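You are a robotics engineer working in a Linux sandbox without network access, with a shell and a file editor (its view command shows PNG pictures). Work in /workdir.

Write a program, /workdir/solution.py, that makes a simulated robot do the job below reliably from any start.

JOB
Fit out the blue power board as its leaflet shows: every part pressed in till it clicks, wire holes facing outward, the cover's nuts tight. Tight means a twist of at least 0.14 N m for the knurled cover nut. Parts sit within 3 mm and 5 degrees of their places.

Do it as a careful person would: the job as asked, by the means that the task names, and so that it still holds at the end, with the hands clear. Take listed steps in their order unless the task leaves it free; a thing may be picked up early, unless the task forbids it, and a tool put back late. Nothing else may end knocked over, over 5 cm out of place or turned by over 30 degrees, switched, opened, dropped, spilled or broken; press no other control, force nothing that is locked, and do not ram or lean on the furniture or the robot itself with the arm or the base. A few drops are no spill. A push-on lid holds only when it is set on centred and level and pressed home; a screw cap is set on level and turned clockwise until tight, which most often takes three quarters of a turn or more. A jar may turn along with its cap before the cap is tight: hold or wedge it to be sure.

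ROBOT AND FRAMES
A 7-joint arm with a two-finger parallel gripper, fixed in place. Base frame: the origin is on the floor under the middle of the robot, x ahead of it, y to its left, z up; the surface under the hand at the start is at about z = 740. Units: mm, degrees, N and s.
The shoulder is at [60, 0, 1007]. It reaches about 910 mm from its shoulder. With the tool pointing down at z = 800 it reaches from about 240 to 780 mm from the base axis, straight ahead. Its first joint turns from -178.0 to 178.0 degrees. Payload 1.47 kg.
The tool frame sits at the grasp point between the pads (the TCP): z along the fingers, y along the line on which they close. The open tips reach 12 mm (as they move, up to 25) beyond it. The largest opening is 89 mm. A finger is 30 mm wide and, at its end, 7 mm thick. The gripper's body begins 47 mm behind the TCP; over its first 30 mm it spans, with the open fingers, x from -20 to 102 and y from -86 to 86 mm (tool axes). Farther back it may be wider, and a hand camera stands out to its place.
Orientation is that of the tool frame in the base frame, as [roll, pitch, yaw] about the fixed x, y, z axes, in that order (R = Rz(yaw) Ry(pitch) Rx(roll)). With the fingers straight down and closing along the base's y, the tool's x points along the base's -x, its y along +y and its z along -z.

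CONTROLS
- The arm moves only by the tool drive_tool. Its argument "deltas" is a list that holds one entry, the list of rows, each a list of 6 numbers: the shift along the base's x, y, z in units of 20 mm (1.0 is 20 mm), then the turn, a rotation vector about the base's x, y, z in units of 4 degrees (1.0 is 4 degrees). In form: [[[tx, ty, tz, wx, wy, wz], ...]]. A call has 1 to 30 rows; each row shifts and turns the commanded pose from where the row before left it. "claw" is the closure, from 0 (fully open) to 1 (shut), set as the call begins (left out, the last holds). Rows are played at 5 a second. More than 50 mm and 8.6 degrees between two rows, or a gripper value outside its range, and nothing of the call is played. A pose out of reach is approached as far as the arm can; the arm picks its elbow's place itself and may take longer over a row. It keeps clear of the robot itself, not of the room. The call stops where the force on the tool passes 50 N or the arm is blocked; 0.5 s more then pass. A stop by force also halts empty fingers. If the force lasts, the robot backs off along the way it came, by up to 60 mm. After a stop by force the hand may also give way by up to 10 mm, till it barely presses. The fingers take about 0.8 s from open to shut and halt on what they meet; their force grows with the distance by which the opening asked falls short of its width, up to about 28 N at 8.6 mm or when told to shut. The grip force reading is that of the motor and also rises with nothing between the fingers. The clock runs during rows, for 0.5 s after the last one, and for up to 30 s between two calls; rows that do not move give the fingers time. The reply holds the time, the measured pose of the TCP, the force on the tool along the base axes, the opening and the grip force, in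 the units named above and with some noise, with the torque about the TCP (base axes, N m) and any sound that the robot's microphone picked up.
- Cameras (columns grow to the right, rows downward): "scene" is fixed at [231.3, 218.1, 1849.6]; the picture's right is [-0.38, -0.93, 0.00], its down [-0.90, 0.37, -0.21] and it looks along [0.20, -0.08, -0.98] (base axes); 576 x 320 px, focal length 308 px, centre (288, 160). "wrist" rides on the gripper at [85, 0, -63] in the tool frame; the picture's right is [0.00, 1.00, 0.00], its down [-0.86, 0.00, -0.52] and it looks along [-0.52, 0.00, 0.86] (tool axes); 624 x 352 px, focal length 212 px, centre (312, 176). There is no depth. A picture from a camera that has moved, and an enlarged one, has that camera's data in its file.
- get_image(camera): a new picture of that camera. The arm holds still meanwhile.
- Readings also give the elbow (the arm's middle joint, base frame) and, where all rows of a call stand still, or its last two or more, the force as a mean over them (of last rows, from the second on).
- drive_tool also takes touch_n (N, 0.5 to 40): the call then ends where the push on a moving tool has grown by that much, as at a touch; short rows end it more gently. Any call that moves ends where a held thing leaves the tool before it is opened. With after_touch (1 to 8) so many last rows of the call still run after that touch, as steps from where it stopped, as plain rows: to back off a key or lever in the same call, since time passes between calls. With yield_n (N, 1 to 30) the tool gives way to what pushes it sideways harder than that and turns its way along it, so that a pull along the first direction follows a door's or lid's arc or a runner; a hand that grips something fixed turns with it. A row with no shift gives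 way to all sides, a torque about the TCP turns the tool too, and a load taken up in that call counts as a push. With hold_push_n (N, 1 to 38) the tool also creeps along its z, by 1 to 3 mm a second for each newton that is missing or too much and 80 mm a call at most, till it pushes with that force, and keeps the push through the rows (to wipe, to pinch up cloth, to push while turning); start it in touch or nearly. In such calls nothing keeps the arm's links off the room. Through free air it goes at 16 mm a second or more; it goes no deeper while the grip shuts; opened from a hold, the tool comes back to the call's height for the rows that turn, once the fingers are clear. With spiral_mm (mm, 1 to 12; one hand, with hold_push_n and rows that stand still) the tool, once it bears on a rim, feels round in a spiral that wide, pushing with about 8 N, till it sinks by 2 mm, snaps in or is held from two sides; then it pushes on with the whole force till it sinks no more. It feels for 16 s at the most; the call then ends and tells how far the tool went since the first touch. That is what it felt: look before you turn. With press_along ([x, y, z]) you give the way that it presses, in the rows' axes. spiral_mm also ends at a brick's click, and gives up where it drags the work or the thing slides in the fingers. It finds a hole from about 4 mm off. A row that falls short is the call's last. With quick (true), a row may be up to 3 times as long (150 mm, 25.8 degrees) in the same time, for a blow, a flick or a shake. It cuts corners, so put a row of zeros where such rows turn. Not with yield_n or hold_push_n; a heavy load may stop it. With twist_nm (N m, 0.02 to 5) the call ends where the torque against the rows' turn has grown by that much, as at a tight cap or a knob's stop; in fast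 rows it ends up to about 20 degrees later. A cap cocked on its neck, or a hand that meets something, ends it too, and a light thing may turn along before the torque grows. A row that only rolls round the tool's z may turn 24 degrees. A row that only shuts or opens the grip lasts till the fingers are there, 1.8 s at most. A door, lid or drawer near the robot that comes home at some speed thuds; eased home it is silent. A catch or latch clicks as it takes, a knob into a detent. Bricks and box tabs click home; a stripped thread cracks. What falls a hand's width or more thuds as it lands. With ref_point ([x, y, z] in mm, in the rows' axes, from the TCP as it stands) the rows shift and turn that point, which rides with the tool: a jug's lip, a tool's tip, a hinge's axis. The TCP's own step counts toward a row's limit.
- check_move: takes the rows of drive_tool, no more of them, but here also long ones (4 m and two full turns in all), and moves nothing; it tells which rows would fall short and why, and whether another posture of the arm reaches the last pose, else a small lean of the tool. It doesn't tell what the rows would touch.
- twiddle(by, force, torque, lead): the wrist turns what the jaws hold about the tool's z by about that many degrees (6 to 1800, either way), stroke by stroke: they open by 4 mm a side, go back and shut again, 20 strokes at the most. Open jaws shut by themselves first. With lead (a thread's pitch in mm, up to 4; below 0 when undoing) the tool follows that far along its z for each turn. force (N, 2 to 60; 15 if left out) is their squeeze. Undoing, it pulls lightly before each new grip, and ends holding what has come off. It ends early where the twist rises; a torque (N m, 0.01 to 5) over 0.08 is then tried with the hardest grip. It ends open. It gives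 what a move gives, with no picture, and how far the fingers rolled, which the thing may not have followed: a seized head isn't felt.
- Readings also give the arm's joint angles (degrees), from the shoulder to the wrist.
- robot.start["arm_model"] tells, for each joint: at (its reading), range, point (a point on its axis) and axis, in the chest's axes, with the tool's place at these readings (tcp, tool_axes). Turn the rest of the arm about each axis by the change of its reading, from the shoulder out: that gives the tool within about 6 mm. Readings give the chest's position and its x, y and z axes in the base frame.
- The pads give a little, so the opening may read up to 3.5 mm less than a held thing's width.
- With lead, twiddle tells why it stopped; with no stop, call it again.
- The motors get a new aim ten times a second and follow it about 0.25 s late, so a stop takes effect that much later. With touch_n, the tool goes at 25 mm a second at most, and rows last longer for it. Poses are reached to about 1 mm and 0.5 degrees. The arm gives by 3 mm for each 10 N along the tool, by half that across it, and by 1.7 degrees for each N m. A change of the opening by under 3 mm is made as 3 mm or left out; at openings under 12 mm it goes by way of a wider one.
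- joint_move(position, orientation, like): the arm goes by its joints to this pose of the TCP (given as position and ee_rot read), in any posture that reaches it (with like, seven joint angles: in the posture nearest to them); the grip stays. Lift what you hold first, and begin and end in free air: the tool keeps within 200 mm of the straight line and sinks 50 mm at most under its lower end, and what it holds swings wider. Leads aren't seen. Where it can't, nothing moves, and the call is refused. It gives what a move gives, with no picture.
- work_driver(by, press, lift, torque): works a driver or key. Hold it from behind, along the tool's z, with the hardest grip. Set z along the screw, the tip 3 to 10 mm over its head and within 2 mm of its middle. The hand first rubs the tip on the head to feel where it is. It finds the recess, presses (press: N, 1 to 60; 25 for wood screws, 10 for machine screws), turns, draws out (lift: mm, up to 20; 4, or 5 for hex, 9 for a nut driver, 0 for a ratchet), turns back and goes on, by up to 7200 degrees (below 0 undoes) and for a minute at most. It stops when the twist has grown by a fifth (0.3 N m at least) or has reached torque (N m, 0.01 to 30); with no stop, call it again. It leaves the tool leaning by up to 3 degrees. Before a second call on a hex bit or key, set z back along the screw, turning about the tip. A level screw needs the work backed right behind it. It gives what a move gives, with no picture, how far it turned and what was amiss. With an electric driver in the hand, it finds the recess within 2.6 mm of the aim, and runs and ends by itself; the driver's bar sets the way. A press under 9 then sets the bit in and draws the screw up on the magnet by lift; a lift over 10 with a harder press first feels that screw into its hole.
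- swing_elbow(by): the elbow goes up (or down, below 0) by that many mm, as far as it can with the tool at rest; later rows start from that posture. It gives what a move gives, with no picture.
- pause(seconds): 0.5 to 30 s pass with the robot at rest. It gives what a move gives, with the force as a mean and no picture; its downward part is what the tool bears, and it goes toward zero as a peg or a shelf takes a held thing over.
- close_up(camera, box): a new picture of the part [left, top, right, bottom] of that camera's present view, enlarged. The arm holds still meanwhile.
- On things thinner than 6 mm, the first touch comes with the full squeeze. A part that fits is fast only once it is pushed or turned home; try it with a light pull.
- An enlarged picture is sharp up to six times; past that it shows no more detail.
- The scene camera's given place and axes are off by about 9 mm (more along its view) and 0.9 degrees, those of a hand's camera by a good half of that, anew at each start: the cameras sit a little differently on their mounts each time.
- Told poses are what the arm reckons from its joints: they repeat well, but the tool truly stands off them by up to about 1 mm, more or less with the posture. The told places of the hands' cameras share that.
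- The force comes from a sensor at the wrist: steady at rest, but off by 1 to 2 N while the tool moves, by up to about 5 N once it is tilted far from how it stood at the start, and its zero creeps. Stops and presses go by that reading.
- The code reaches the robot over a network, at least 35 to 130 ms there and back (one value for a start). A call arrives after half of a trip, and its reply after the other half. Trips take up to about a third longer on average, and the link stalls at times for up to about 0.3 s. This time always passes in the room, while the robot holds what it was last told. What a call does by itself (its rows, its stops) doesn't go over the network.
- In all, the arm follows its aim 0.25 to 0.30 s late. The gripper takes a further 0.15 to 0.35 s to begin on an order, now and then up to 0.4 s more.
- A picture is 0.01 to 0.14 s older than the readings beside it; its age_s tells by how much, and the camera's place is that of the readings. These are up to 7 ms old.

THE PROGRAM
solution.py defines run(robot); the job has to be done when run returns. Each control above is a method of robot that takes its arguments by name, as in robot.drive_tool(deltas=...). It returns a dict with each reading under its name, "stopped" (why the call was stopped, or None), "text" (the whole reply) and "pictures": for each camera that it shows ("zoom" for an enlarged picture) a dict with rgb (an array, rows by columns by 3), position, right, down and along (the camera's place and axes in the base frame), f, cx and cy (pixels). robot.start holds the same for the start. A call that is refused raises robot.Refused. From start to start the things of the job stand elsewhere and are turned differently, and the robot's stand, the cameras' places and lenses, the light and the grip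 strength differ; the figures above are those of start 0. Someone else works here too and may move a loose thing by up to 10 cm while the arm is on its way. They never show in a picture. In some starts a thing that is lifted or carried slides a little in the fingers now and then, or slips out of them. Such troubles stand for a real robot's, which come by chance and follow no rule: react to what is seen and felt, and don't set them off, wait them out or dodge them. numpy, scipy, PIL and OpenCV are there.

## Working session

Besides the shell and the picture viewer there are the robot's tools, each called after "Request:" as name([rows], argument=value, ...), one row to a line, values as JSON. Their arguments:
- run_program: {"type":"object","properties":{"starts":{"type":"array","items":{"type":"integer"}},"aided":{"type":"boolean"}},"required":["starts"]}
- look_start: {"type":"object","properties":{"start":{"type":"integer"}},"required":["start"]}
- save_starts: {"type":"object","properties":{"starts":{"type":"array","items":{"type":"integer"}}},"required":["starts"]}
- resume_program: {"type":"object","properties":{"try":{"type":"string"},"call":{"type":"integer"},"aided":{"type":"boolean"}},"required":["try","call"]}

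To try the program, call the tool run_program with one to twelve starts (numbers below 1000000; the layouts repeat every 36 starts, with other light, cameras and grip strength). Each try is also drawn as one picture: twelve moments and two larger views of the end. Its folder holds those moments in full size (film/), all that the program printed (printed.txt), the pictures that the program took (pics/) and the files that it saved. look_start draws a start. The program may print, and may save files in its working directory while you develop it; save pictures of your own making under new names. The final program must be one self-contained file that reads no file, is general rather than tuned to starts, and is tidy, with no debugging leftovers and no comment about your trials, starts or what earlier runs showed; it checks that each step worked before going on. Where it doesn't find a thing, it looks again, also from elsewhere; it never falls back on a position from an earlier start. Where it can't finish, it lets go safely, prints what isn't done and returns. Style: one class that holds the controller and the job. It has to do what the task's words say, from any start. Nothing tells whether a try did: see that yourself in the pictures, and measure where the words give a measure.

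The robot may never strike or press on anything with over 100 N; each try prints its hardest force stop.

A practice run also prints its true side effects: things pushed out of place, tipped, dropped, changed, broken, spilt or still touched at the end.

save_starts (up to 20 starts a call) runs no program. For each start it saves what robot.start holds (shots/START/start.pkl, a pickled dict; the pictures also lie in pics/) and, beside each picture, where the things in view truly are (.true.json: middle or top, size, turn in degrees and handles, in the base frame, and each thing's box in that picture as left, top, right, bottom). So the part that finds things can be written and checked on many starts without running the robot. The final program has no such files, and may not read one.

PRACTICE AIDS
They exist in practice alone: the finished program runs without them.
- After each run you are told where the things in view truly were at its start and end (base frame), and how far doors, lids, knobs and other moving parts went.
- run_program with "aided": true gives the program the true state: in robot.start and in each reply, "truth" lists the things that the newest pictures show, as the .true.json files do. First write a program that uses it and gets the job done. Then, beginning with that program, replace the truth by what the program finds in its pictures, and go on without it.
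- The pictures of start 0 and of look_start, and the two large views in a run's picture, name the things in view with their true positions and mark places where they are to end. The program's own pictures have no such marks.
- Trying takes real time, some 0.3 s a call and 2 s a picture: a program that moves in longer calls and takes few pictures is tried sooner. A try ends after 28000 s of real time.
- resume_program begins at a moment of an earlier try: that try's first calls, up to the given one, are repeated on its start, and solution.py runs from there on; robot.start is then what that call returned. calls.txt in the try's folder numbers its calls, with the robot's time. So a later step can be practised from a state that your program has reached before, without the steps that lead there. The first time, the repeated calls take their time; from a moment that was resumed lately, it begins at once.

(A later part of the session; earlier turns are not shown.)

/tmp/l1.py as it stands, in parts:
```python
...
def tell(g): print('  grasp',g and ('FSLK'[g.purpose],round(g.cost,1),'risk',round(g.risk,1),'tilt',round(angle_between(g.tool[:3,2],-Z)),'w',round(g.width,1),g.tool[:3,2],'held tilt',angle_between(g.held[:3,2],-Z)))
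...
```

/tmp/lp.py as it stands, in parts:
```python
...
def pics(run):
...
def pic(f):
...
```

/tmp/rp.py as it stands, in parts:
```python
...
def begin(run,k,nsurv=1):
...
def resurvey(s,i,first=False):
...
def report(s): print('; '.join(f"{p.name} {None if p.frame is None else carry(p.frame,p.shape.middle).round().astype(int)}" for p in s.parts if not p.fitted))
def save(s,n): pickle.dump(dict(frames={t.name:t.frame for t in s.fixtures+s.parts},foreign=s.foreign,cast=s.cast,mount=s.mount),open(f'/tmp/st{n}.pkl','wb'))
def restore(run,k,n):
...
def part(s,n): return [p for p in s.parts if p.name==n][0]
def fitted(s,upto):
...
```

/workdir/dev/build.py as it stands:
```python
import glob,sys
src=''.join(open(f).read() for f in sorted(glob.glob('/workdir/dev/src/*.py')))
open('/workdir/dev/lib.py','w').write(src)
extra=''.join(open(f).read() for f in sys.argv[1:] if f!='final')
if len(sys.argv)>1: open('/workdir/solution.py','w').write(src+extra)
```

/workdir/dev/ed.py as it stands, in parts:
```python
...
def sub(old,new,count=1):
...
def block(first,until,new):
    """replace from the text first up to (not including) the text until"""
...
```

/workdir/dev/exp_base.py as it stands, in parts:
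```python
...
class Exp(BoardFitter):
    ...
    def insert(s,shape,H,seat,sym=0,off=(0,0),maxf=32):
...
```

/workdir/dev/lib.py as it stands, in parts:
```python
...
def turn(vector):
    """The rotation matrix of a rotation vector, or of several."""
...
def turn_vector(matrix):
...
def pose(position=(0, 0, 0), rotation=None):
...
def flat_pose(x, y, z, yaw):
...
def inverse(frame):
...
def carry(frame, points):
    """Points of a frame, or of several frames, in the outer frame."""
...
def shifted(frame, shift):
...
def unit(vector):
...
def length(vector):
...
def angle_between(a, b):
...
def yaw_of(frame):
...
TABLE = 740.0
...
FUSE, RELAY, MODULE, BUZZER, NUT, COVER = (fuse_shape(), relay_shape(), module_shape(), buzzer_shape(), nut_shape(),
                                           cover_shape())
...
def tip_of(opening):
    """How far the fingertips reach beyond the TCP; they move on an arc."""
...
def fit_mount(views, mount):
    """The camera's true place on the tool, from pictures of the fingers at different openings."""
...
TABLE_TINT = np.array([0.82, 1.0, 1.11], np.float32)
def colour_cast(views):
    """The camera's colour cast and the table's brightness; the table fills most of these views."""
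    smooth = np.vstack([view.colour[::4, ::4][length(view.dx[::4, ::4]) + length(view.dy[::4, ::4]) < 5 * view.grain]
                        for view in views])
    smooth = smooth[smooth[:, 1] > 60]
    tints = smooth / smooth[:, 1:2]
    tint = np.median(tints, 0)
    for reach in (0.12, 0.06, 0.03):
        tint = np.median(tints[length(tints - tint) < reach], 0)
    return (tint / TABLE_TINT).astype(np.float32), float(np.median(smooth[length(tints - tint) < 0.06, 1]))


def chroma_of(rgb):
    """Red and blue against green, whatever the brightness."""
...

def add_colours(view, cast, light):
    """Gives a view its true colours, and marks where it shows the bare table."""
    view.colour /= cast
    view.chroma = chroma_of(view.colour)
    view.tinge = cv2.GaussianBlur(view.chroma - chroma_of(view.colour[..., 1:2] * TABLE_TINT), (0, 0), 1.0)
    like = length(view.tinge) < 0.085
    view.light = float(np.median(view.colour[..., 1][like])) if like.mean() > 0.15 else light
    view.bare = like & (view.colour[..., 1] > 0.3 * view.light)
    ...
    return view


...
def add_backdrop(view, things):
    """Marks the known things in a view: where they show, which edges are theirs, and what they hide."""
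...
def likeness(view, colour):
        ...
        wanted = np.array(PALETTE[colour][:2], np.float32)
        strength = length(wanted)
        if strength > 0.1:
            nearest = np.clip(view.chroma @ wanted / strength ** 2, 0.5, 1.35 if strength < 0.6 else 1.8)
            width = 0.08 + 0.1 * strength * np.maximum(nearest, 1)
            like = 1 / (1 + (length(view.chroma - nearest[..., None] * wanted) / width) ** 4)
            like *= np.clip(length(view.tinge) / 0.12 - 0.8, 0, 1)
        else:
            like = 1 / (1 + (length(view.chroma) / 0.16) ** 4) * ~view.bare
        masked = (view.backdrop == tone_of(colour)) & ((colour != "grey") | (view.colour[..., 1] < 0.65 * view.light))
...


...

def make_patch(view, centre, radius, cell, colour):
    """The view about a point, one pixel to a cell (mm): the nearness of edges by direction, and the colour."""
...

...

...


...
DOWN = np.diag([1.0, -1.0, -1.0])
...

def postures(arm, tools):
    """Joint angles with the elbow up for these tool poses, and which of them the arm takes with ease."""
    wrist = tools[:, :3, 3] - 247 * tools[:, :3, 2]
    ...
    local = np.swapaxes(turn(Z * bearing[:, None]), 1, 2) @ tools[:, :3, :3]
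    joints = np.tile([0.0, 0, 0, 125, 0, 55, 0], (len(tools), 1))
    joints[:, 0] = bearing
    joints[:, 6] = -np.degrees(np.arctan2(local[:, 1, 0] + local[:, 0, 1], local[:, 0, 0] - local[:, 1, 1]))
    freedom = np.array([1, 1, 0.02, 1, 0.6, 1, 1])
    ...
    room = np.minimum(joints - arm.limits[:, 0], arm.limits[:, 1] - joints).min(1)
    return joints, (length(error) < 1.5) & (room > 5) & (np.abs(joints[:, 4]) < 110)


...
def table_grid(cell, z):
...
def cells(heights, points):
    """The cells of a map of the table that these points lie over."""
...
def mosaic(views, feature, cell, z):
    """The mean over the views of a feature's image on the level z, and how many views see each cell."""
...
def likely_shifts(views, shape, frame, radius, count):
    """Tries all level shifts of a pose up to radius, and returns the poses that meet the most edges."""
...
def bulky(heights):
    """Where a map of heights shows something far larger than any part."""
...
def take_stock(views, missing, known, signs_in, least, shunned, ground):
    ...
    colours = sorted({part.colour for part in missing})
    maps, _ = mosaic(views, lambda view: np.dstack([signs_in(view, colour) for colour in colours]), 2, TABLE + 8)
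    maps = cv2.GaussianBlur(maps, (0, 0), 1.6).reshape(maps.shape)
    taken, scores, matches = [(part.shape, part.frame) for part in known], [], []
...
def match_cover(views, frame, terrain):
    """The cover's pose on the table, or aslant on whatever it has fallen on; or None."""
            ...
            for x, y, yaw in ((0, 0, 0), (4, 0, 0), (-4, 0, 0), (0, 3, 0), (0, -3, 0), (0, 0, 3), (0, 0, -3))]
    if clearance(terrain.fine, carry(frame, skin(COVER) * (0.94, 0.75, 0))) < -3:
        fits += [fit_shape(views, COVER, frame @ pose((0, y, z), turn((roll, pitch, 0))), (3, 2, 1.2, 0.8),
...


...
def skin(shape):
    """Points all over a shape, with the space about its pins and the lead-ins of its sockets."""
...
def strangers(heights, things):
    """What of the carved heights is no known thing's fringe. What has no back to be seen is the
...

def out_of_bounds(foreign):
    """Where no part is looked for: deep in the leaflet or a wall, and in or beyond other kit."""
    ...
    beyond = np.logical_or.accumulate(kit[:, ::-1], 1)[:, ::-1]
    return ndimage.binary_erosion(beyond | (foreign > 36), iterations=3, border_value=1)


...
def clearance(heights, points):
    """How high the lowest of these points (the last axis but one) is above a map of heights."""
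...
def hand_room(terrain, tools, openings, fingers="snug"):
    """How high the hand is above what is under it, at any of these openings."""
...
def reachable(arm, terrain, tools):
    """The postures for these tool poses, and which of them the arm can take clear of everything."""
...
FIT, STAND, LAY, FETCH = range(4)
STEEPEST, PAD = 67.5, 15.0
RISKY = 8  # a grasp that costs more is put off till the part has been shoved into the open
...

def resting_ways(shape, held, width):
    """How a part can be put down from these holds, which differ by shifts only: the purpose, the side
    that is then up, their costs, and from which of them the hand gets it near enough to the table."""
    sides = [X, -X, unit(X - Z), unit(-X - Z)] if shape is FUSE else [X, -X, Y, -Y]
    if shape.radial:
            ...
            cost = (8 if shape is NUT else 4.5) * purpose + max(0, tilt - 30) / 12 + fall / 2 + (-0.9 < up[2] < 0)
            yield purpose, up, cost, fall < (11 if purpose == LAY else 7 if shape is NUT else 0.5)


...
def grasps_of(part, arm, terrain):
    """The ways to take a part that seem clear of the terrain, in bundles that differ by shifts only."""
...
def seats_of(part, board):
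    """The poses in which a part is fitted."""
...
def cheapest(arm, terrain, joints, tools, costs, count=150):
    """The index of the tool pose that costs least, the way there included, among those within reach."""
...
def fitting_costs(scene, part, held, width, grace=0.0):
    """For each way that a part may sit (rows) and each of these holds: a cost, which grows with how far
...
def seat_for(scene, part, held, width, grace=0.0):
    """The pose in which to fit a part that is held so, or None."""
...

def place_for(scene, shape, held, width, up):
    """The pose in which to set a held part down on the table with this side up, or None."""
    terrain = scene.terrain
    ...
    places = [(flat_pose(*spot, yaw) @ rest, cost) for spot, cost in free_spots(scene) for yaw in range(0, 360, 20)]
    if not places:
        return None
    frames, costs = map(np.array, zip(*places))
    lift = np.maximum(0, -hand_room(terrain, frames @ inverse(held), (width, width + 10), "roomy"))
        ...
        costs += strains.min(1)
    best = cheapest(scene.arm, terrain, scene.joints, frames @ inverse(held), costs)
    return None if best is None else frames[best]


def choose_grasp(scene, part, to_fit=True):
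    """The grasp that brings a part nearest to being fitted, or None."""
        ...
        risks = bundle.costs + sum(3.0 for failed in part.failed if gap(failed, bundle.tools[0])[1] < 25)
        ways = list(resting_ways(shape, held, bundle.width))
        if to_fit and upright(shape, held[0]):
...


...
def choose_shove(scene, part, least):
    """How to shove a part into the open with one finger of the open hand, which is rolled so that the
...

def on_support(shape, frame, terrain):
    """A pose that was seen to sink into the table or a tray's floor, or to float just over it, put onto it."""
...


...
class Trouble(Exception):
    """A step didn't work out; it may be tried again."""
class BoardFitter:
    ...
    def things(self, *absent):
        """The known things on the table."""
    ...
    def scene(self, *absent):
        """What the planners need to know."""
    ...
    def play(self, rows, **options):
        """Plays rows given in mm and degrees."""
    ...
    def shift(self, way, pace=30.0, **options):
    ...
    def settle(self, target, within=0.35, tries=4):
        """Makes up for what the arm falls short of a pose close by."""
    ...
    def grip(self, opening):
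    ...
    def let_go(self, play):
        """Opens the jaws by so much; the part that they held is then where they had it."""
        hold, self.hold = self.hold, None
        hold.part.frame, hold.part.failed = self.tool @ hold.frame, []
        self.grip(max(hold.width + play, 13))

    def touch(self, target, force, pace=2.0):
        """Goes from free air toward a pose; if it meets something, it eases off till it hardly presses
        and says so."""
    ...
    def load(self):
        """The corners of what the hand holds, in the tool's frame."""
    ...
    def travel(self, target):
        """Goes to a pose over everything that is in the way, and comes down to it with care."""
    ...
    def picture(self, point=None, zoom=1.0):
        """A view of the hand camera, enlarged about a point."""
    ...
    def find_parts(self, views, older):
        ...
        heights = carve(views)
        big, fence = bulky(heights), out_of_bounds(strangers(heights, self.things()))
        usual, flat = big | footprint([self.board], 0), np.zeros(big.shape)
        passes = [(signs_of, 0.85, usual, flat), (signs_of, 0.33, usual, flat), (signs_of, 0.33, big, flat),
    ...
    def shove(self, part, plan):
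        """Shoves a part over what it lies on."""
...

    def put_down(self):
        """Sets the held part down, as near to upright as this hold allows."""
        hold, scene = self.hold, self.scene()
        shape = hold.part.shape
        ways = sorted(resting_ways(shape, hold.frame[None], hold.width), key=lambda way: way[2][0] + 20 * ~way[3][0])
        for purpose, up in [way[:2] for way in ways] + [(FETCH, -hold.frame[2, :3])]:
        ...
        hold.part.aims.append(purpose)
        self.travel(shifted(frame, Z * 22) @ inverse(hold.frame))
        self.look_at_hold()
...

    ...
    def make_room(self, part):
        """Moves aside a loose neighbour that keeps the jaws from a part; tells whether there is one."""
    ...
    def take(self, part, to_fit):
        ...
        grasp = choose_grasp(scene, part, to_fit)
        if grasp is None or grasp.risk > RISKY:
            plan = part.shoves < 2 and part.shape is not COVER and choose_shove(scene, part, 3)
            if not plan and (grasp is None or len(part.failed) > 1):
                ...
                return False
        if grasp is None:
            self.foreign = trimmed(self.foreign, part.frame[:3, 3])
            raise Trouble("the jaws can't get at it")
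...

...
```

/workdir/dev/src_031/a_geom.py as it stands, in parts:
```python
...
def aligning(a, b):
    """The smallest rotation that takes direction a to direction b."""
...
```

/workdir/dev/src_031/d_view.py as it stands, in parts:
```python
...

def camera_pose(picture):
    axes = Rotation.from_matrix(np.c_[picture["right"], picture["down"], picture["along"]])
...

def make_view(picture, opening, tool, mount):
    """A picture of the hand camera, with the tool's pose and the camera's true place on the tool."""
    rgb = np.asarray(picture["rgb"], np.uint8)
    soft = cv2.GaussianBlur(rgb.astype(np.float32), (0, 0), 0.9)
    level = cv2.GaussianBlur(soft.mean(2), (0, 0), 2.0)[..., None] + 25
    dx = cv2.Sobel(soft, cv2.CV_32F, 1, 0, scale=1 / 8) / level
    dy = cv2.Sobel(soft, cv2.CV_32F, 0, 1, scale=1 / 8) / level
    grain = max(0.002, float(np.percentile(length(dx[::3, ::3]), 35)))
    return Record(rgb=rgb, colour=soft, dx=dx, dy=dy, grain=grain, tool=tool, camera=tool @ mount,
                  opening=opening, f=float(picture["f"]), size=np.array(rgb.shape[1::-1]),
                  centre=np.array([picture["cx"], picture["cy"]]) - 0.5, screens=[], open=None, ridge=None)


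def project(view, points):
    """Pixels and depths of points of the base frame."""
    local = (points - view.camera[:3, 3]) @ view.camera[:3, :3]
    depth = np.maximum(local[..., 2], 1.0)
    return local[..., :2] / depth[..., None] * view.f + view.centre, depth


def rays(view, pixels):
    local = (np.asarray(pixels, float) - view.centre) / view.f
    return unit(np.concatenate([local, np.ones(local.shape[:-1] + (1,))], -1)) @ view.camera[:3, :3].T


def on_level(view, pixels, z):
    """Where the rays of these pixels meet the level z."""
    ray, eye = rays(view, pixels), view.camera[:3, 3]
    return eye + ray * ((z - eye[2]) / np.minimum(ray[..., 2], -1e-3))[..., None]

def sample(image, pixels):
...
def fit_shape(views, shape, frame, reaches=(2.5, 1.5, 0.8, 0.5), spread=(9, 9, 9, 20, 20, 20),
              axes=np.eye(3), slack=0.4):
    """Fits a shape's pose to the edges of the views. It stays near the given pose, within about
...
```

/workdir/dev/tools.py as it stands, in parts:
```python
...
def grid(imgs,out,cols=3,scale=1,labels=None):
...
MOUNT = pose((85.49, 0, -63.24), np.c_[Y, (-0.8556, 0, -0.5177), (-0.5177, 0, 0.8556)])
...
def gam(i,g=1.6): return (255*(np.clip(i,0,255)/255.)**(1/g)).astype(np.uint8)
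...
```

```bash
cd /workdir/dev; grep -n "\.dx\|\.dy\|\.grain\|\.rgb\|\.tinge\|\.ridge\|\.direction\|\.aims\|aims=" src/*.py | cut -c1-170; sed -n 1,20p src/a_geom.py; ls /workdir/runs | cut -c1-3 | uniq -c | tr '\n' ' '; grep -n "def find_edges" -A26 src/d_view.py
```

```text
src/c_models.py:150:                      refuted=[], failed=[], aims=[], rounds=0, shoves=0, doubts=0)
src/d_view.py:77:    dx, dy = sample(view.dx, line), sample(view.dy, line)
src/d_view.py:80:    clean = np.maximum(power - 1.5 * length(dx * ny - dy * nx) - 1.5 * view.grain, 0)[:, 1:-1]
src/d_view.py:138:        power = np.minimum(np.hypot(length(view.dx), length(view.dy)), 0.08)
src/d_w_colour.py:13:    smooth = np.vstack([view.colour[::4, ::4][length(view.dx[::4, ::4]) + length(view.dy[::4, ::4]) < 5 * view.grain]
src/d_w_colour.py:33:    view.tinge = cv2.GaussianBlur(view.chroma - chroma_of(view.colour[..., 1:2] * TABLE_TINT), (0, 0), 1.0)
src/d_w_colour.py:34:    like = length(view.tinge) < 0.085
src/d_w_colour.py:53:        mask = np.ones(view.rgb.shape[:2], np.uint8)
src/d_w_colour.py:95:            like *= np.clip(length(view.tinge) / 0.12 - 0.8, 0, 1)
src/e_search.py:8:    if view.ridge is None:
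src/e_search.py:9:        tensor = [np.sum(a * b, 2) for a, b in ((view.dx, view.dx), (view.dy, view.dy), (view.dx, view.dy))]
src/e_search.py:11:        ridge = np.maximum(ridge - 2 * view.grain, 0)
src/e_search.py:12:        view.ridge, view.direction = ridge / (ridge + 0.012), np.arctan2(2 * tensor[2], tensor[0] - tensor[1])
src/e_search.py:13:    return np.where(view.explained, np.minimum(view.ridge, 0.3), view.ridge), view.direction
src/g_world.py:114:    maps, _ = mosaic(views, lambda view: np.dstack([view.tinge @ (1, -1) * view.bare, view.bare]), 3, TABLE + 9)
src/h_plan.py:329:            total = risks + cost + 2 * part.aims.count(purpose) + (risks > RISKY) * 2 * risks
src/m_control.py:458:        hold.part.aims.append(purpose)
"""Fits out the blue power board: fuses, cover, nuts, relays, buzzer, module and terminals."""
from functools import lru_cache
from itertools import product
from types import SimpleNamespace as Record

import cv2
import numpy as np
from scipy import ndimage
from scipy.optimize import linear_sum_assignment
from scipy.spatial.transform import Rotation

# ---------------------------------------------------------------- poses (4 x 4, mm and degrees)

X, Y, Z = np.eye(3)


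def turn(vector):
    """The rotation matrix of a rotation vector, or of several."""
    return Rotation.from_rotvec(vector, degrees=True).as_matrix()

      1 002       1 004       1 005       1 006       1 007       1 008       1 009       1 010       1 011       1 012       2 013       1 014       2 015      12 016       1 017       1 018       1 019       4 020       1 021       1 022       4 023       4 024       1 025       4 026       4 027      12 028       6 029       6 030       6 031 59:def find_edges(view, shape, frame, reach, hand=True):
60-    """Looks up to reach mm to both sides of each edge sample for the edge in the picture."""
61-    eye = view.camera[:3, 3]
62-    index, points, contour = seen_edges(shape, carry(inverse(frame), eye))
63-    points = carry(frame, points)
64-    good = in_sight(view, points, hand=hand)
65-    index, points, contour = index[good], points[good], contour[good]
66-    across = unit(np.cross(points - eye, shape.tangent[index] @ frame[:3, :3].T))
67-    found = Record(index=index, points=points, across=across, contour=contour,
68-                   offset=np.zeros(len(index)), strength=np.zeros(len(index)), pixel=np.ones(len(index)))
69-    if not len(index):
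70-        return found
71-    pixels, _ = project(view, points)
72-    normal = unit((across @ view.camera[:3, :3])[:, :2])
73-    scale = np.sum((project(view, points + 0.1 * across)[0] - pixels) * normal, 1) / 0.1
74-    half = int(np.ceil(max(2.0, reach * np.median(scale)))) + 1
75-    steps = np.arange(-half, half + 1)
76-    line = pixels[:, None] + steps[:, None] * normal[:, None]
77-    dx, dy = sample(view.dx, line), sample(view.dy, line)
78-    nx, ny = normal[:, 0, None, None], normal[:, 1, None, None]
79-    power = length(dx * nx + dy * ny)
80-    clean = np.maximum(power - 1.5 * length(dx * ny - dy * nx) - 1.5 * view.grain, 0)[:, 1:-1]
81-    peak = (power[:, 1:-1] >= power[:, :-2]) & (power[:, 1:-1] > power[:, 2:])
82-    strength = peak * clean / (clean + 0.012)
83-    best = np.argmax(strength * np.exp(-(steps[1:-1] / (0.8 * half)) ** 2), 1)
84-    row = np.arange(len(best))
85-    a, b, c = power[row, best], power[row, best + 1], power[row, best + 2]
```

```bash
cd /workdir/dev; for d in ../runs/028_* ../runs/016_*; do echo "$(basename $d) $(stat -c %y $d/printed.txt | cut -c12-19) $(tail -1 $d/calls.txt | cut -d' ' -f1,2)"; done | tr '\n' ';'; sed -n 128,155p src/d_view.py
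cat > /tmp/e.py <<'E'
import sys; sys.path.insert(0,'/workdir/dev')
from ed import *
# ---- memory: the gradients and ridges are kept for the last few views only
block('def make_view(','def project(','''def make_view(picture, opening, tool, mount):
    """A picture of the hand camera, with the tool's pose and the camera's true place on the tool."""
    rgb = np.asarray(picture["rgb"], np.uint8)
    return Record(rgb=rgb, colour=softened(rgb), tool=tool, camera=tool @ mount, opening=opening,
                  f=float(picture["f"]), size=np.array(rgb.shape[1::-1]),
                  centre=np.array([picture["cx"], picture["cy"]]) - 0.5, screens=[], open=None, slopes=None)


def softened(rgb):
    return cv2.GaussianBlur(rgb.astype(np.float32), (0, 0), 0.9)


def slopes_of(view):
    """A view's gradients and their noise. They take much room, so only a few views keep theirs."""
    if view.slopes is None:
        soft = softened(view.rgb)
        level = cv2.GaussianBlur(soft.mean(2), (0, 0), 2.0)[..., None] + 25
        dx = cv2.Sobel(soft, cv2.CV_32F, 1, 0, scale=1 / 8) / level
        dy = cv2.Sobel(soft, cv2.CV_32F, 0, 1, scale=1 / 8) / level
        grain = max(0.002, float(np.percentile(length(dx[::3, ::3]), 35)))
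        view.slopes = Record(dx=dx, dy=dy, grain=grain, ridge=None)
    LATELY_USED[:] = [other for other in LATELY_USED if other is not view] + [view]
    if len(LATELY_USED) > 4:
        oldest = LATELY_USED.pop(0)
        oldest.slopes, oldest.likeness = None, {}
    return view.slopes


''')
sub('def camera_pose(picture):','LATELY_USED = []  # the views that have their gradients at hand\n\n\ndef camera_pose(picture):')
sub('    dx, dy = sample(view.dx, line), sample(view.dy, line)','    slopes = slopes_of(view)\n    dx, dy = sample(slopes.dx, line), sample(slopes.dy, line)')
sub('- 1.5 * view.grain, 0)','- 1.5 * slopes.grain, 0)')
sub('np.hypot(length(view.dx), length(view.dy))','np.hypot(length(slopes_of(view).dx), length(slopes_of(view).dy))')
block('    smooth = np.vstack([view.colour[::4','    smooth = smooth[smooth','''    smooth = np.vstack([view.colour[::4, ::4][(length(slopes.dx) + length(slopes.dy))[::4, ::4] < 5 * slopes.grain]
                        for view, slopes in zip(views, map(slopes_of, views))])
''')
block('    if view.ridge is None:','def make_patch','''    slopes = slopes_of(view)
    if slopes.ridge is None:
        dx, dy = slopes.dx, slopes.dy
        tensor = [np.sum(a * b, 2) for a, b in ((dx, dx), (dy, dy), (dx, dy))]
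        ridge = cv2.morphologyEx(np.sqrt(tensor[0] + tensor[1]), cv2.MORPH_TOPHAT, np.ones((7, 7), np.uint8))
        ridge = np.maximum(ridge - 2 * slopes.grain, 0)
        slopes.ridge, slopes.direction = ridge / (ridge + 0.012), np.arctan2(2 * tensor[2], tensor[0] - tensor[1])
    return np.where(view.explained, np.minimum(slopes.ridge, 0.3), slopes.ridge), slopes.direction


''')
block('def add_colours(','    view.light =','''def tinge_of(view):
    """How a view's colours differ from the table's."""
    return cv2.GaussianBlur(view.chroma - chroma_of(view.colour[..., 1:2] * TABLE_TINT), (0, 0), 1.0)


def add_colours(view, cast, light):
    """Gives a view its true colours, and marks where it shows the bare table."""
    view.colour /= cast
    view.chroma = chroma_of(view.colour)
    tinge = length(tinge_of(view))
    view.tinted, like = np.clip(tinge / 0.12 - 0.8, 0, 1).astype(np.float16), tinge < 0.085
''')
sub('like *= np.clip(length(view.tinge) / 0.12 - 0.8, 0, 1)','like *= view.tinted')
sub('np.dstack([view.tinge @ (1, -1) * view.bare, view.bare]), 3, TABLE + 9)','np.dstack([tinge_of(view) @ (1, -1) * view.bare, view.bare]), 3, TABLE + 9)')
sub('''    maps, _ = mosaic(views, lambda view: np.dstack([signs_in(view, colour) for colour in colours]), 2, TABLE + 8)
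''','''
    def all_signs(view):
        signs = np.dstack([signs_in(view, colour) for colour in colours])
        view.likeness = {}
        return signs

    maps, _ = mosaic(views, all_signs, 2, TABLE + 8)
''')
# ---- a part that touches the leaflet
sub('''    return ndimage.binary_erosion(beyond | (foreign > 36), iterations=3, border_value=1)
''','''    return ndimage.binary_erosion(beyond | (foreign > 36) & ~spurs(foreign), iterations=3, border_value=1)
''')
sub('''def out_of_bounds(foreign):''','''def spurs(foreign):
    """Narrow things that stand out from the leaflet's foot; they may be parts that touch it."""
    tall = (foreign > 0) & (table_grid(4, 0)[..., 0] > 600) & np.logical_and.accumulate(foreign[::-1] > 0, 0)[::-1]
    broad = ndimage.binary_opening(tall, np.ones((1, 23)))
    return ndimage.binary_dilation(tall & ~broad & (np.abs(table_grid(4, 0)[..., 1]) < 380)) & ~broad


def out_of_bounds(foreign):''')
sub('''        big, fence = bulky(heights), out_of_bounds(strangers(heights, self.things()))
''','''        foreign = strangers(heights, self.things())
        big, fence = bulky(heights) & ~spurs(foreign), out_of_bounds(foreign)
''')
# ---- the cover
sub('''    if clearance(terrain.fine, carry(frame, skin(COVER) * (0.94''','''    fits += [fit_shape(views, COVER, start, (2.5, 2, 1.2, 0.8), (5, 5, 0.3, 0.2, 0.2, 5))
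             for yaw in (-6, -3, 0, 3, 6) for start in likely_shifts(views, COVER, frame @ flat_pose(0, 0, 0, yaw), 16, 2)]
    if clearance(terrain.fine, carry(frame, skin(COVER) * (0.94''')
sub('''def on_support(''','''def choose_drag(scene, part):
    """How to draw the cover sideways into the open, with the shut fingertips on its top: the pose in which
    they touch it and the way; or None."""
    terrain, points = scene.terrain, carry(part.frame, skin(COVER)[::40])
    ways = [unit(part.frame[:3, 1] * (1, 1, 0)) * far for far in (-35, -20, 20, 35)]
    ways = [way for way in ways if min(clearance(terrain.fine, points + way * share) for share in (0.5, 1)) > -3]
    if not ways:
        return None
    way = max(ways, key=lambda way: terrain.room[cells(terrain.room, points + way)].mean())
    yaws, tilts = np.array(list(product(range(0, 360, 30), (0, -15, 15, -30, 30)))).T
    hands = turn(Z * yaws[:, None]) @ DOWN @ turn(Y * tilts[:, None])
    edges = np.c_[-PAD * np.sign(hands[:, 2, 0].round(3)), 0 * tilts, 0 * tilts + tip_of(0)]
    tools = pose(carry(part.frame, Z * 15) + unit(way) * 5 - np.einsum("nij,nj->ni", hands, edges), hands)
    room = np.min([hand_room(terrain, shifted(tools, way * share), (0,)) for share in (0, 0.5, 1)], 0)
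    good = room > 2
    best = cheapest(scene.arm, terrain, scene.joints, tools[good], (np.abs(tilts) / 15 + 20 / np.abs(room + 5))[good])
    return None if best is None else Record(tool=tools[good][best], way=way)


def on_support(''')
sub('''    def put_down(self):''','''    def drag(self, part, plan):
        """Draws a flat part over the table with the shut fingertips."""
        part.shoves += 1
        self.grip(0)
        self.travel(shifted(plan.tool, Z * 14))
        self.settle(shifted(plan.tool, Z * 14))
        if self.touch(shifted(plan.tool, Z * -3), 2.5):
            for _ in range(5):
                if self.force[2] < 3:
                    self.play([np.r_[-0.8 * Z, 0, 0, 0], np.zeros(6), np.zeros(6)])
            self.shift(plan.way, 2.5, touch_n=9)
            part.frame, part.failed = shifted(part.frame, 0.8 * plan.way), []
        self.shift(Z * 35, 12)

    def put_down(self):''')
block('''        if grasp is None or grasp.risk > RISKY:
''','''        if grasp is None:
            self.foreign''','''        if part.shape is COVER and grasp is None and part.shoves < 4 and part.frame[2, 3] < TABLE + 2:
            plan = choose_drag(scene, part)
            if plan:
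                self.drag(part, plan)
                return False
        if grasp is None or grasp.risk > RISKY:
            plan = part.shoves < 2 and part.shape is not COVER and choose_shove(scene, part, 3)
            if not plan and (grasp is None or len(part.failed) > 1):
                if self.make_room(part):
                    return False
                plan = part.shape is not COVER and choose_shove(scene, part, -12)
            if plan:
                self.shove(part, plan)
                return False
''')
# ---- the wrist's last joint at its end
sub('''def postures(arm, tools):
    """Joint angles with the elbow up for these tool poses, and which of them the arm takes with ease."""''','''def postures(arm, tools, swing=0):
    """Joint angles with the elbow up for these tool poses, and which of them the arm takes with ease.
    Where a nearly straight wrist would end at its stop, the elbow swings aside."""''')
sub('''[0.0, 0, 0, 125, 0, 55, 0], (len(tools), 1))
    joints[:, 0] = bearing
''','''[0.0, 0, swing, 125, 0, 55, 0], (len(tools), 1))
    joints[:, 0] = bearing - swing
''')
sub('''    return joints, (length(error) < 1.5) & (room > 5) & (np.abs(joints[:, 4]) < 110)
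''','''    good = (length(error) < 1.5) & (room > 5) & (np.abs(joints[:, 4]) < 110)
    for aside in () if swing else (25, -25):
        stuck = np.flatnonzero(~good & (np.abs(joints[:, 6]) > 165) & (np.abs(joints[:, 5]) < 25))
        if len(stuck):
            other, fine = postures(arm, tools[stuck], aside)
            fine &= np.abs(other[:, 6]) < 165
            joints[stuck[fine]], good[stuck[fine]] = other[fine], True
    return joints, good
''')
# ---- putting down: look ahead, and don't repeat
sub('aims=[], ','rests=[], ')
sub('''def resting_ways(shape, held, width):
    """How a part can be put down from these holds, which differ by shifts only: the purpose, the side
    that is then up, their costs, and from which of them the hand gets it near enough to the table."""
''','''def resting_ways(part, held, width):
    """How a part can be put down from these holds, which differ by shifts only: the purpose, the side
    that is then up, their costs, and from which of them the hand gets it near enough to the table.
    A way costs more each time that it has been used."""
    shape = part.shape
''')
sub('''            yield purpose, up, cost, fall <''','''            cost += 2 * sum(abs(rest[2, 2] - up[2]) < 0.3 if shape.alike < 360 else rest[2, :3] @ up > 0.9
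                            for rest in part.rests)
            yield purpose, up, cost, fall <''')
sub('ways = list(resting_ways(shape, held, bundle.width))','ways = list(resting_ways(part, held, bundle.width))')
sub('total = risks + cost + 2 * part.aims.count(purpose) + (risks','total = risks + cost + (risks')
sub('''def place_for(scene, shape, held, width, up):
    """The pose in which to set a held part down on the table with this side up, or None."""''','''def places_for(scene, shape, held, width, up):
    """Poses in which to set a held part down on the table with this side up: the best, then unlike ones."""''')
sub('''    if not places:
        return None
''','''    if not places:
        return
''')
sub('''    best = cheapest(scene.arm, terrain, scene.joints, frames @ inverse(held), costs)
    return None if best is None else frames[best]
''','''    for _ in range(6):
        best = cheapest(scene.arm, terrain, scene.joints, frames @ inverse(held), costs)
        if best is None:
            return
        yield frames[best]
        unlike = ~much_the_same(frames, frames[best])
        frames, costs = frames[unlike], costs[unlike]


def much_the_same(frames, frame):
    """Which of these poses lie near another, and are turned much like it."""
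    turned = length(turn_vector(frames[:, :3, :3] @ frame[:3, :3].T))
    return (length(frames[:, :3, 3] - frame[:3, 3]) < 110) & (turned < 30)


def choose_rest(scene, part, held, width):
    """The pose in which to set a held part down, or None. For a part that has been set down before, it is
    a new one, and if possible one from which a grasp is known to fit it."""
    ways = sorted(resting_ways(part, held[None], width), key=lambda way: way[2][0] + 20 * ~way[3][0])
    for up in [way[1] for way in ways] + [-held[2, :3]]:
        spare = []
        for frame in places_for(scene, part.shape, held, width, up):
            if not part.rests:
                return frame
            tried = much_the_same(np.array(part.rests), frame).sum()
            grasp = not tried and choose_grasp(scene, Record(**{**vars(part), "frame": frame, "failed": []}))
            if grasp and grasp.purpose == FIT:
                return frame
            spare.append((tried, len(spare), frame))
        if spare:
            return min(spare)[2]
    return None
''')
block('''        hold, scene = self.hold, self.scene()
        shape = hold.part.shape
''','''        self.travel(shifted(frame, Z * 22)''','''        hold = self.hold
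        frame = choose_rest(self.scene(), hold.part, hold.frame, hold.width)
        if frame is None:
            raise Trouble("there is no room to put it down")
        hold.part.rests.append(frame)
''')
E
python3 /tmp/e.py && python3 build.py && awk 'length>120 {print FILENAME": "FNR}' src/*.py
```

```text
028_start121 07:38:25 76 125.0;028_start123 07:22:57 ;028_start125 07:22:22 ;028_start127 07:22:38 ;028_start129 07:22:21 ;028_start131 07:38:22 72 122.3;028_start132 07:22:39 ;028_start133 07:38:11 77 91.7;028_start134 07:37:57 70 117.1;028_start137 07:22:55 ;028_start138 07:37:33 78 118.5;028_start142 07:22:37 ;016_start0 16:58:43 51 45.6;016_start11 16:58:24 51 53.0;016_start12 16:58:07 51 48.5;016_start14 16:58:06 51 47.6;016_start20 16:58:06 51 51.5;016_start24 16:58:07 51 47.5;016_start27 16:58:43 51 48.9;016_start28 16:58:23 51 53.2;016_start3 16:58:44 53 49.1;016_start31 16:58:24 51 48.3;016_start4 16:58:24 51 51.1;016_start5 16:58:45 53 49.9;    return frame, drift


def fit_mount(views, mount):
    """The camera's true place on the tool, from pictures of the fingers at different openings."""
    shapes = [finger_shape(view.opening) for view in views]
    tries = np.mgrid[-10:10.1, -10:10.1, -22:22.1:2].reshape(3, -1).T @ mount[:3, :3].T
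    score = 0
    for view, shape in zip(views, shapes):
        view.camera = view.tool @ mount
        power = np.minimum(np.hypot(length(view.dx), length(view.dy)), 0.08)
        dark = cv2.erode(view.colour.max(2), np.ones((5, 5), np.uint8)) < 90
        pixels = project(view, carry(view.tool, shape.points - tries[:, None]))[0]
        score = score + sample(cv2.GaussianBlur(power * dark, (0, 0), 2.0), pixels).mean(1)
    mount = shifted(mount, tries[np.argmax(score)])
    for reach in (2.0, 1.5, 1.0, 0.7, 0.5, 0.4, 0.3):
        matrix, vector, strength = np.diag([0.1] * 3 + [1.0] * 3), np.zeros(6), []
        for view, shape in zip(views, shapes):
            view.camera = view.tool @ mount
            found = find_edges(view, shape, view.tool, reach, hand=False)
            rows = -levers(found, view.camera[:3, 3]) @ np.kron(np.eye(2), view.tool[:3, :3])
            weighted = rows.T * edge_weights(found, shape, reach)
            matrix, vector = matrix + weighted @ rows, vector + weighted @ found.offset
            strength += list(found.strength * (np.abs(found.offset) < 0.15))
        mount = moved(mount, np.linalg.solve(matrix, vector))
    return mount, np.mean(strength)


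src/g_x_match.py: 76
tail: cannot open '../runs/028_start123/calls.txt' for reading: No such file or directory
tail: cannot open '../runs/028_start125/calls.txt' for reading: No such file or directory
tail: cannot open '../runs/028_start127/calls.txt' for reading: No such file or directory
tail: cannot open '../runs/028_start129/calls.txt' for reading: No such file or directory
tail: cannot open '../runs/028_start132/calls.txt' for reading: No such file or directory
tail: cannot open '../runs/028_start137/calls.txt' for reading: No such file or directory
tail: cannot open '../runs/028_start142/calls.txt' for reading: No such file or directory
```

```bash
cd /workdir/dev; python3 - <<'E'
from ed import *
sub('''    fits += [fit_shape(views, COVER, start, (2.5, 2, 1.2, 0.8), (5, 5, 0.3, 0.2, 0.2, 5))
             for yaw in (-6, -3, 0, 3, 6) for start in likely_shifts(views, COVER, frame @ flat_pose(0, 0, 0, yaw), 16, 2)]
''','''    fits += [fit_shape(views, COVER, start, (2.5, 2, 1.2, 0.8), (5, 5, 0.3, 0.2, 0.2, 5)) for yaw in range(-6, 7, 3)
             for start in likely_shifts(views, COVER, frame @ flat_pose(0, 0, 0, yaw), 16, 2)]
''')
E
python3 build.py; export OMP_NUM_THREADS=1 OPENBLAS_NUM_THREADS=1
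cat > /tmp/t1.py <<'E'
import sys; sys.path.insert(0,'/tmp')
from l1 import *
import resource
t=time.time(); s=begin('031_start182',182); V=resurvey(s,3); report(s); print('t',time.time()-t,'rss',resource.getrusage(0).ru_maxrss/1024,flush=True); save(s,182)
fitted(s,'black relay'); p=part(s,'black relay'); print(carry(p.frame,p.shape.middle),p.frame[2,:3]); tell(choose_grasp(s.scene(p),p)); pl=choose_shove(s.scene(p),p,3); print(pl and pl.way)
E
cat > /tmp/t2.py <<'E'
import sys; sys.path.insert(0,'/tmp')
from l1 import *
s=restore('031_start198',198,'198b'); fitted(s,'5 pole terminal'); p=part(s,'5 pole terminal'); t=time.time(); g=choose_grasp(s.scene(p),p); tell(g); print(time.time()-t,flush=True)
s=restore('031_start188',188,'188b'); fitted(s,'blue fuse'); p=part(s,'blue fuse'); g=choose_grasp(s.scene(p),p); tell(g)
s.joints=postures(s.arm,g.tool[None])[0][0]; p.rests=[p.frame]; t=time.time(); f=choose_rest(s.scene(p),p,g.held,g.width); print(f[:3,3],f[:3,2],time.time()-t); p.frame=f; tell(choose_grasp(s.scene(p),p))
s=restore('031_start189',189,'189b'); fitted(s,'cover'); p=part(s,'cover')
s.mount,q=fit_mount([view(s,s.P[i][2],o) for i,o in zip((24,25,26),(16,50,88.8))],s.told)
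for i,g in ((154,(736,117,92)),(178,(736,114,96))):
    t=time.time(); p.frame=flat_pose(g[0],g[1],TABLE,g[2])
    W=[add_backdrop(add_colours(view(s,f),*s.cast),s.things(p)) for _,_,f in s.P[i:i+3]]
    m=match_cover(W,p.frame,s.scene(p).terrain); print(i,m and (m.frame[:3,3],yaw_of(m.frame),angle_between(m.frame[:3,2],Z),m.share),time.time()-t,flush=True)
for f in (flat_pose(745,116,TABLE,98),flat_pose(753,116,TABLE,90)):
  p.frame=f; t=time.time(); d=choose_drag(s.scene(p),p); print(d and (d.tool[:3,3],d.tool[:3,2],d.tool[:3,0],d.way),time.time()-t)
E
timeout 150 python3 /tmp/t1.py > /tmp/o1 2>&1 & timeout 150 python3 /tmp/t2.py; wait; cat /tmp/o1
```

```text
  grasp ('L', np.float64(10.0), 'risk', np.float64(1.0), 'tilt', 0, 'w', np.float64(29.2), array([-0., -0., -1.]), 'held tilt', np.float64(90.20429708152456))
2.389073610305786
  grasp ('L', np.float64(11.4), 'risk', np.float64(2.4), 'tilt', 0, 'w', np.float64(19.0), array([-0., -0., -1.]), 'held tilt', np.float64(88.68750225965294))
[ 326.18 -326.17  742.8 ] [-0.77 -0.64  0.  ] 3.5064728260040283
  grasp ('F', np.float64(12.5), 'risk', np.float64(8.0), 'tilt', 64, 'w', np.float64(19.0), array([ 0.69,  0.58, -0.44]), 'held tilt', np.float64(25.99999999999998))
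154 (array([744.78, 115.76, 739.93]), np.float64(97.74471916062261), np.float64(0.017403520582552106), np.float64(0.5396858726670203)) 1.0255887508392334
178 (array([745.21, 116.  , 739.9 ]), np.float64(98.42189057401184), np.float64(0.041522437408639125), np.float64(0.3279370334566304)) 0.7482483386993408
(array([740.05, 115.3 , 779.36]), array([ 0.,  0., -1.]), array([-0.87,  0.5 ,  0.  ]), array([-34.66,  -4.87,   0.  ])) 0.1183013916015625
(array([748.  , 116.  , 779.36]), array([ 0.,  0., -1.]), array([-0.87,  0.5 ,  0.  ]), array([-35.,   0.,   0.])) 0.0955345630645752
purple fuse [415 -48 744]; orange fuse [ 736 -170  741]; brown fuse [ 305 -167  742]; red fuse [ 523 -282  748]; blue fuse [ 664 -156  740]; yellow fuse [312 -97 743]; cover [679  12 748]; left nut [ 771 -289  745]; right nut [ 418 -157  747]; black relay [738 113 755]; grey relay [667 142 760]; yellow relay [490 280 759]; teal relay [684 207 756]; buzzer [391 161 749]; module [724 277 754]; 6 pole terminal [ 704 -153  748]; 2 pole terminal [ 681 -269  751]; 4 pole terminal [ 562 -364  747]; 3 pole terminal [732 -59 746]; 5 pole terminal [ 344 -347  747]
t 64.6637966632843 rss 381.203125
[737.81 112.68 755.09] [ 1.   -0.04  0.07]
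  grasp ('L', np.float64(10.0), 'risk', np.float64(1.0), 'tilt', 0, 'w', np.float64(28.0), array([-0., -0., -1.]), 'held tilt', np.float64(85.8960703536736))
[ -8.   -13.86   0.  ]
```

```bash
cd /workdir/dev; export OMP_NUM_THREADS=1 OPENBLAS_NUM_THREADS=1; grep -h "grasp.*fuse.*\[F" ../runs/029_*/printed.txt | awk '{for(i=1;i<=NF;i++) if($i=="risk") printf "%s ",$(i+1)}'; echo
cat > /tmp/t2.py <<'E'
import sys; sys.path.insert(0,'/tmp')
from l1 import *
k,name=198,'5 pole terminal'
s=restore(f'031_start{k}',k,f'{k}b'); fitted(s,name); p=part(s,name); sc=s.scene(p); T=sc.terrain
for b in grasps_of(p,sc.arm,sc.terrain):
    held=inverse(b.tools)@b.squared; t=angle_between(held[0,:3,2],-Z)
    if t<31 and b.fingers=='roomy' and b.costs.min()<3:
        costs=fitting_costs(sc,p,held,b.width); tools=shifted(seats_of(p,s.board),Z*20)@inverse(held[0]); print(round(t),'seat reach',reachable(s.arm,T,tools),postures(s.arm,tools,25),postures(s.arm,tools,-25))
        j=np.argmin(b.costs); print([postures(s.arm,shifted(seats_of(p,s.board),Z*h)@inverse(held[j])) for h in (6,66)],seat_for(sc,p,held[j],b.width) is not None)
E
timeout 100 python3 /tmp/t2.py
```

```text
4.3 7.2 7.2 5.7 5.7 4.7 5 5.7 6.7 4.7 5.7 5.7 4.4 5 5 5 5 4.4 4.7 5.4 5 5.7 3.5 6.3 1.1 5 4.3 5 5 5 5 5 5 5.7 5 7.7 4.4 4.7 5.7 5.7 5 5.7 4.7 
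23 seat reach (array([[  0.2 ,   0.8 ,   0.  , 158.35,   2.05,  -2.03, 178.08]]), array([False])) (array([[ -25.74,    0.87,   25.  ,  158.36,   -1.72,   -2.02, -179.16]]), array([False])) (array([[ 26.66,   0.91, -25.  , 158.24,   8.46,  -1.94, 173.17]]), array([False]))
[(array([[  -0.87,    6.93,    0.01,  158.09,   -2.46,   -7.9 , -178.41]]), array([False])), (array([[ -0.11,  -6.58,  -0.  , 157.92,   0.86,   5.78, 178.98]]), array([False]))] False
30 seat reach (array([[  -0.6 ,    2.93,   -0.  ,  162.96,   -1.16,  -15.77, -179.46]]), array([False])) (array([[-23.49,   3.25,  25.  , 162.87,   6.96, -15.81, 173.85]]), array([False])) (array([[  22.09,    3.27,  -25.  ,  162.79,   -9.82,  -15.85, -172.39]]), array([False]))
[(array([[  -0.53,   10.01,    0.  ,  162.16,   -0.8 ,  -22.05, -179.77]]), array([False])), (array([[-12.29,  -4.15,  24.91, 157.13,  61.69,  -5.28, 130.16]]), array([ True]))] False
26 seat reach (array([[  -0.89,    1.37,    0.01,  159.89,   -2.69,   -7.15, -178.18]]), array([False])) (array([[-22.85,   1.52,  24.99, 159.75,  10.59,  -7.14, 171.09]]), array([False])) (array([[  21.59,    1.53,  -24.98,  159.68,  -13.92,   -7.22, -169.  ]]), array([ True]))
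[(array([[-19.84,   8.88,  24.97, 159.12,  22.57, -14.15, 160.75]]), array([ True])), (array([[-19.92,  -6.74,  24.98, 159.36,  23.96,   1.09, 161.66]]), array([ True]))] True
```

```bash
cd /workdir/dev; export OMP_NUM_THREADS=1 OPENBLAS_NUM_THREADS=1; cp src_031/f_arm.py src/f_arm.py; python3 - <<'E'
from ed import *
sub('''    view.chroma = chroma_of(view.colour)
''','''    view.chroma = chroma_of(view.colour).astype(np.float16)
''')
sub('''        strength = length(wanted)
''','''        strength, chroma = length(wanted), view.chroma.astype(np.float32)
''')
sub('np.clip(view.chroma @ wanted /','np.clip(chroma @ wanted /')
sub('(length(view.chroma - nearest[..., None] * wanted)','(length(chroma - nearest[..., None] * wanted)')
sub('like = 1 / (1 + (length(view.chroma) / 0.16) ** 4)','like = 1 / (1 + (length(chroma) / 0.16) ** 4)')
sub('cv2.GaussianBlur(view.chroma - chroma_of(view.colour[..., 1:2] * TABLE_TINT), (0, 0), 1.0)','cv2.GaussianBlur(chroma_of(view.colour) - chroma_of(view.colour[..., 1:2] * TABLE_TINT), (0, 0), 1.0)')
E
grep -n "\.chroma" src/*.py | cut -c1-150; grep -n "def length" -A3 src/a_geom.py; python3 build.py
cat > /tmp/ps.py <<'E'
import sys; sys.path.insert(0,'/tmp')
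from l1 import *
def plan(s,p,n=9):
    out=[]; t=time.time()
    for r in range(n):
        sc=s.scene(p); g=choose_grasp(sc,p)
        if g is None or g.risk>RISKY:
            pl=p.shoves<2 and p.shape is not COVER and choose_shove(sc,p,3) or g is None and choose_shove(sc,p,-12)
            if pl: p.shoves+=1; p.frame=on_support(p.shape,shifted(p.frame,pl.way),sc.terrain); out.append('shove'); continue
        if g is None: out.append('NONE'); break
        p.shoves=min(p.shoves,1); s.joints=postures(s.arm,g.tool[None])[0][0]; sc.joints=s.joints
        out.append('FSLK'[g.purpose]+'%.0f/t%.0f'%(g.risk,angle_between(g.tool[:3,2],-Z)))
        if seat_for(sc,p,g.held,g.width,.9) is not None: out.append('ok'); break
        f=choose_rest(sc,p,g.held,g.width); p.rests.append(f); up=f[2,:3].round()
        if p.shape is FUSE and abs(f[2,2])<.9 and abs(f[2,2])>.3:
            ax=unit(np.cross(f[:3,2],Z)); f=pose(f[:3,3],aligning(f[:3,2],unit(f[:3,2]*(1,1,0)))@f[:3,:3])
        f=shifted(f,Z*(TABLE-carry(f,p.shape.corners)[:,2].min())); p.frame=f; out.append(f'{f[:2,3].round()}{up}')
    print(p.name,' '.join(out),'%.0fs'%(time.time()-t),flush=True)
if __name__=='__main__':
  k,n,name=sys.argv[1:4]; s=restore(f'031_start{k}',int(k),n); fitted(s,name); plan(s,part(s,name))
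E
(timeout 150 python3 /tmp/ps.py 198 198b "5 pole terminal" >/tmp/o1 2>&1 &) ; timeout 60 python3 /tmp/ps.py 188 188 "blue fuse"; timeout 60 python3 /tmp/ps.py 182 182 "black relay"; sleep 20; cat /tmp/o1
```

```text
src/d_w_colour.py:37:    view.chroma = chroma_of(view.colour).astype(np.float16)
src/d_w_colour.py:95:        strength, chroma = length(wanted), view.chroma.astype(np.float32)
src/e_search.py:233:            depth = length(view.chroma)
src/e_search.py:236:            shades.append(np.r_[np.median(view.chroma[mask], 0), brightness])
src/g_world.py:125:        known = (view.backdrop > 0) & ((view.backdrop != tone_of(None)) | (length(view.chroma) < 0.45))
61:def length(vector):
62-    return np.linalg.norm(vector, axis=-1)
63-
64-
blue fuse L3/t0 [ 326. -326.][1. 0. 0.] F8/t64 ok 6s
black relay L1/t0 [360. 302.][1. 0. 0.] F1/t64 ok 3s
```

```bash
sleep 25; cat /tmp/o1; pgrep -f ps.py
```

```text
5 pole terminal L1/t0 [ 345. -318.][ 0. -1.  0.] L1/t0 [ 349. -313.][ 0. -1.  0.] L1/t0 [ 351. -314.][ 0. -1.  0.] L1/t0 [ 409. -197.][ 0. -1.  0.] K3/t64 [ 348. -316.][ 0.  0. -1.] L3/t67 [ 345. -318.][0. 1. 0.] F4/t67 ok 53s
```

```bash
cd /workdir/dev; cat > /tmp/v.py <<'E'
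import sys; sys.path.insert(0,'/tmp')
from lp import *
ims=[];lab=[]
for c,t,f in pics('031_start186'):
    if 700<t<2300:
        q=json.load(open(f[:-4]+'.json'))
        if q['position'][2]>1050: continue
        p=pic(f); tool=camera_pose(p)@inverse(MOUNT)
        if tool[1,3]<-230 and (p['f']>900 or tool[2,3]<815):
            ims.append(gam(cv2.resize(p['rgb'],(260,147),interpolation=cv2.INTER_AREA),1.2)); lab.append(f"{t:.0f} {tool[:3,3].round().astype(int)} t{angle_between(tool[:3,2],-Z):.0f}")
print(len(ims)); k=max(1,len(ims)//42+1); grid(ims[::1][-60:][:48] if 0 else ims[8:56],'/tmp/a.png',6,1,lab[8:56])
E
python3 /tmp/v.py
```

```text
62
```

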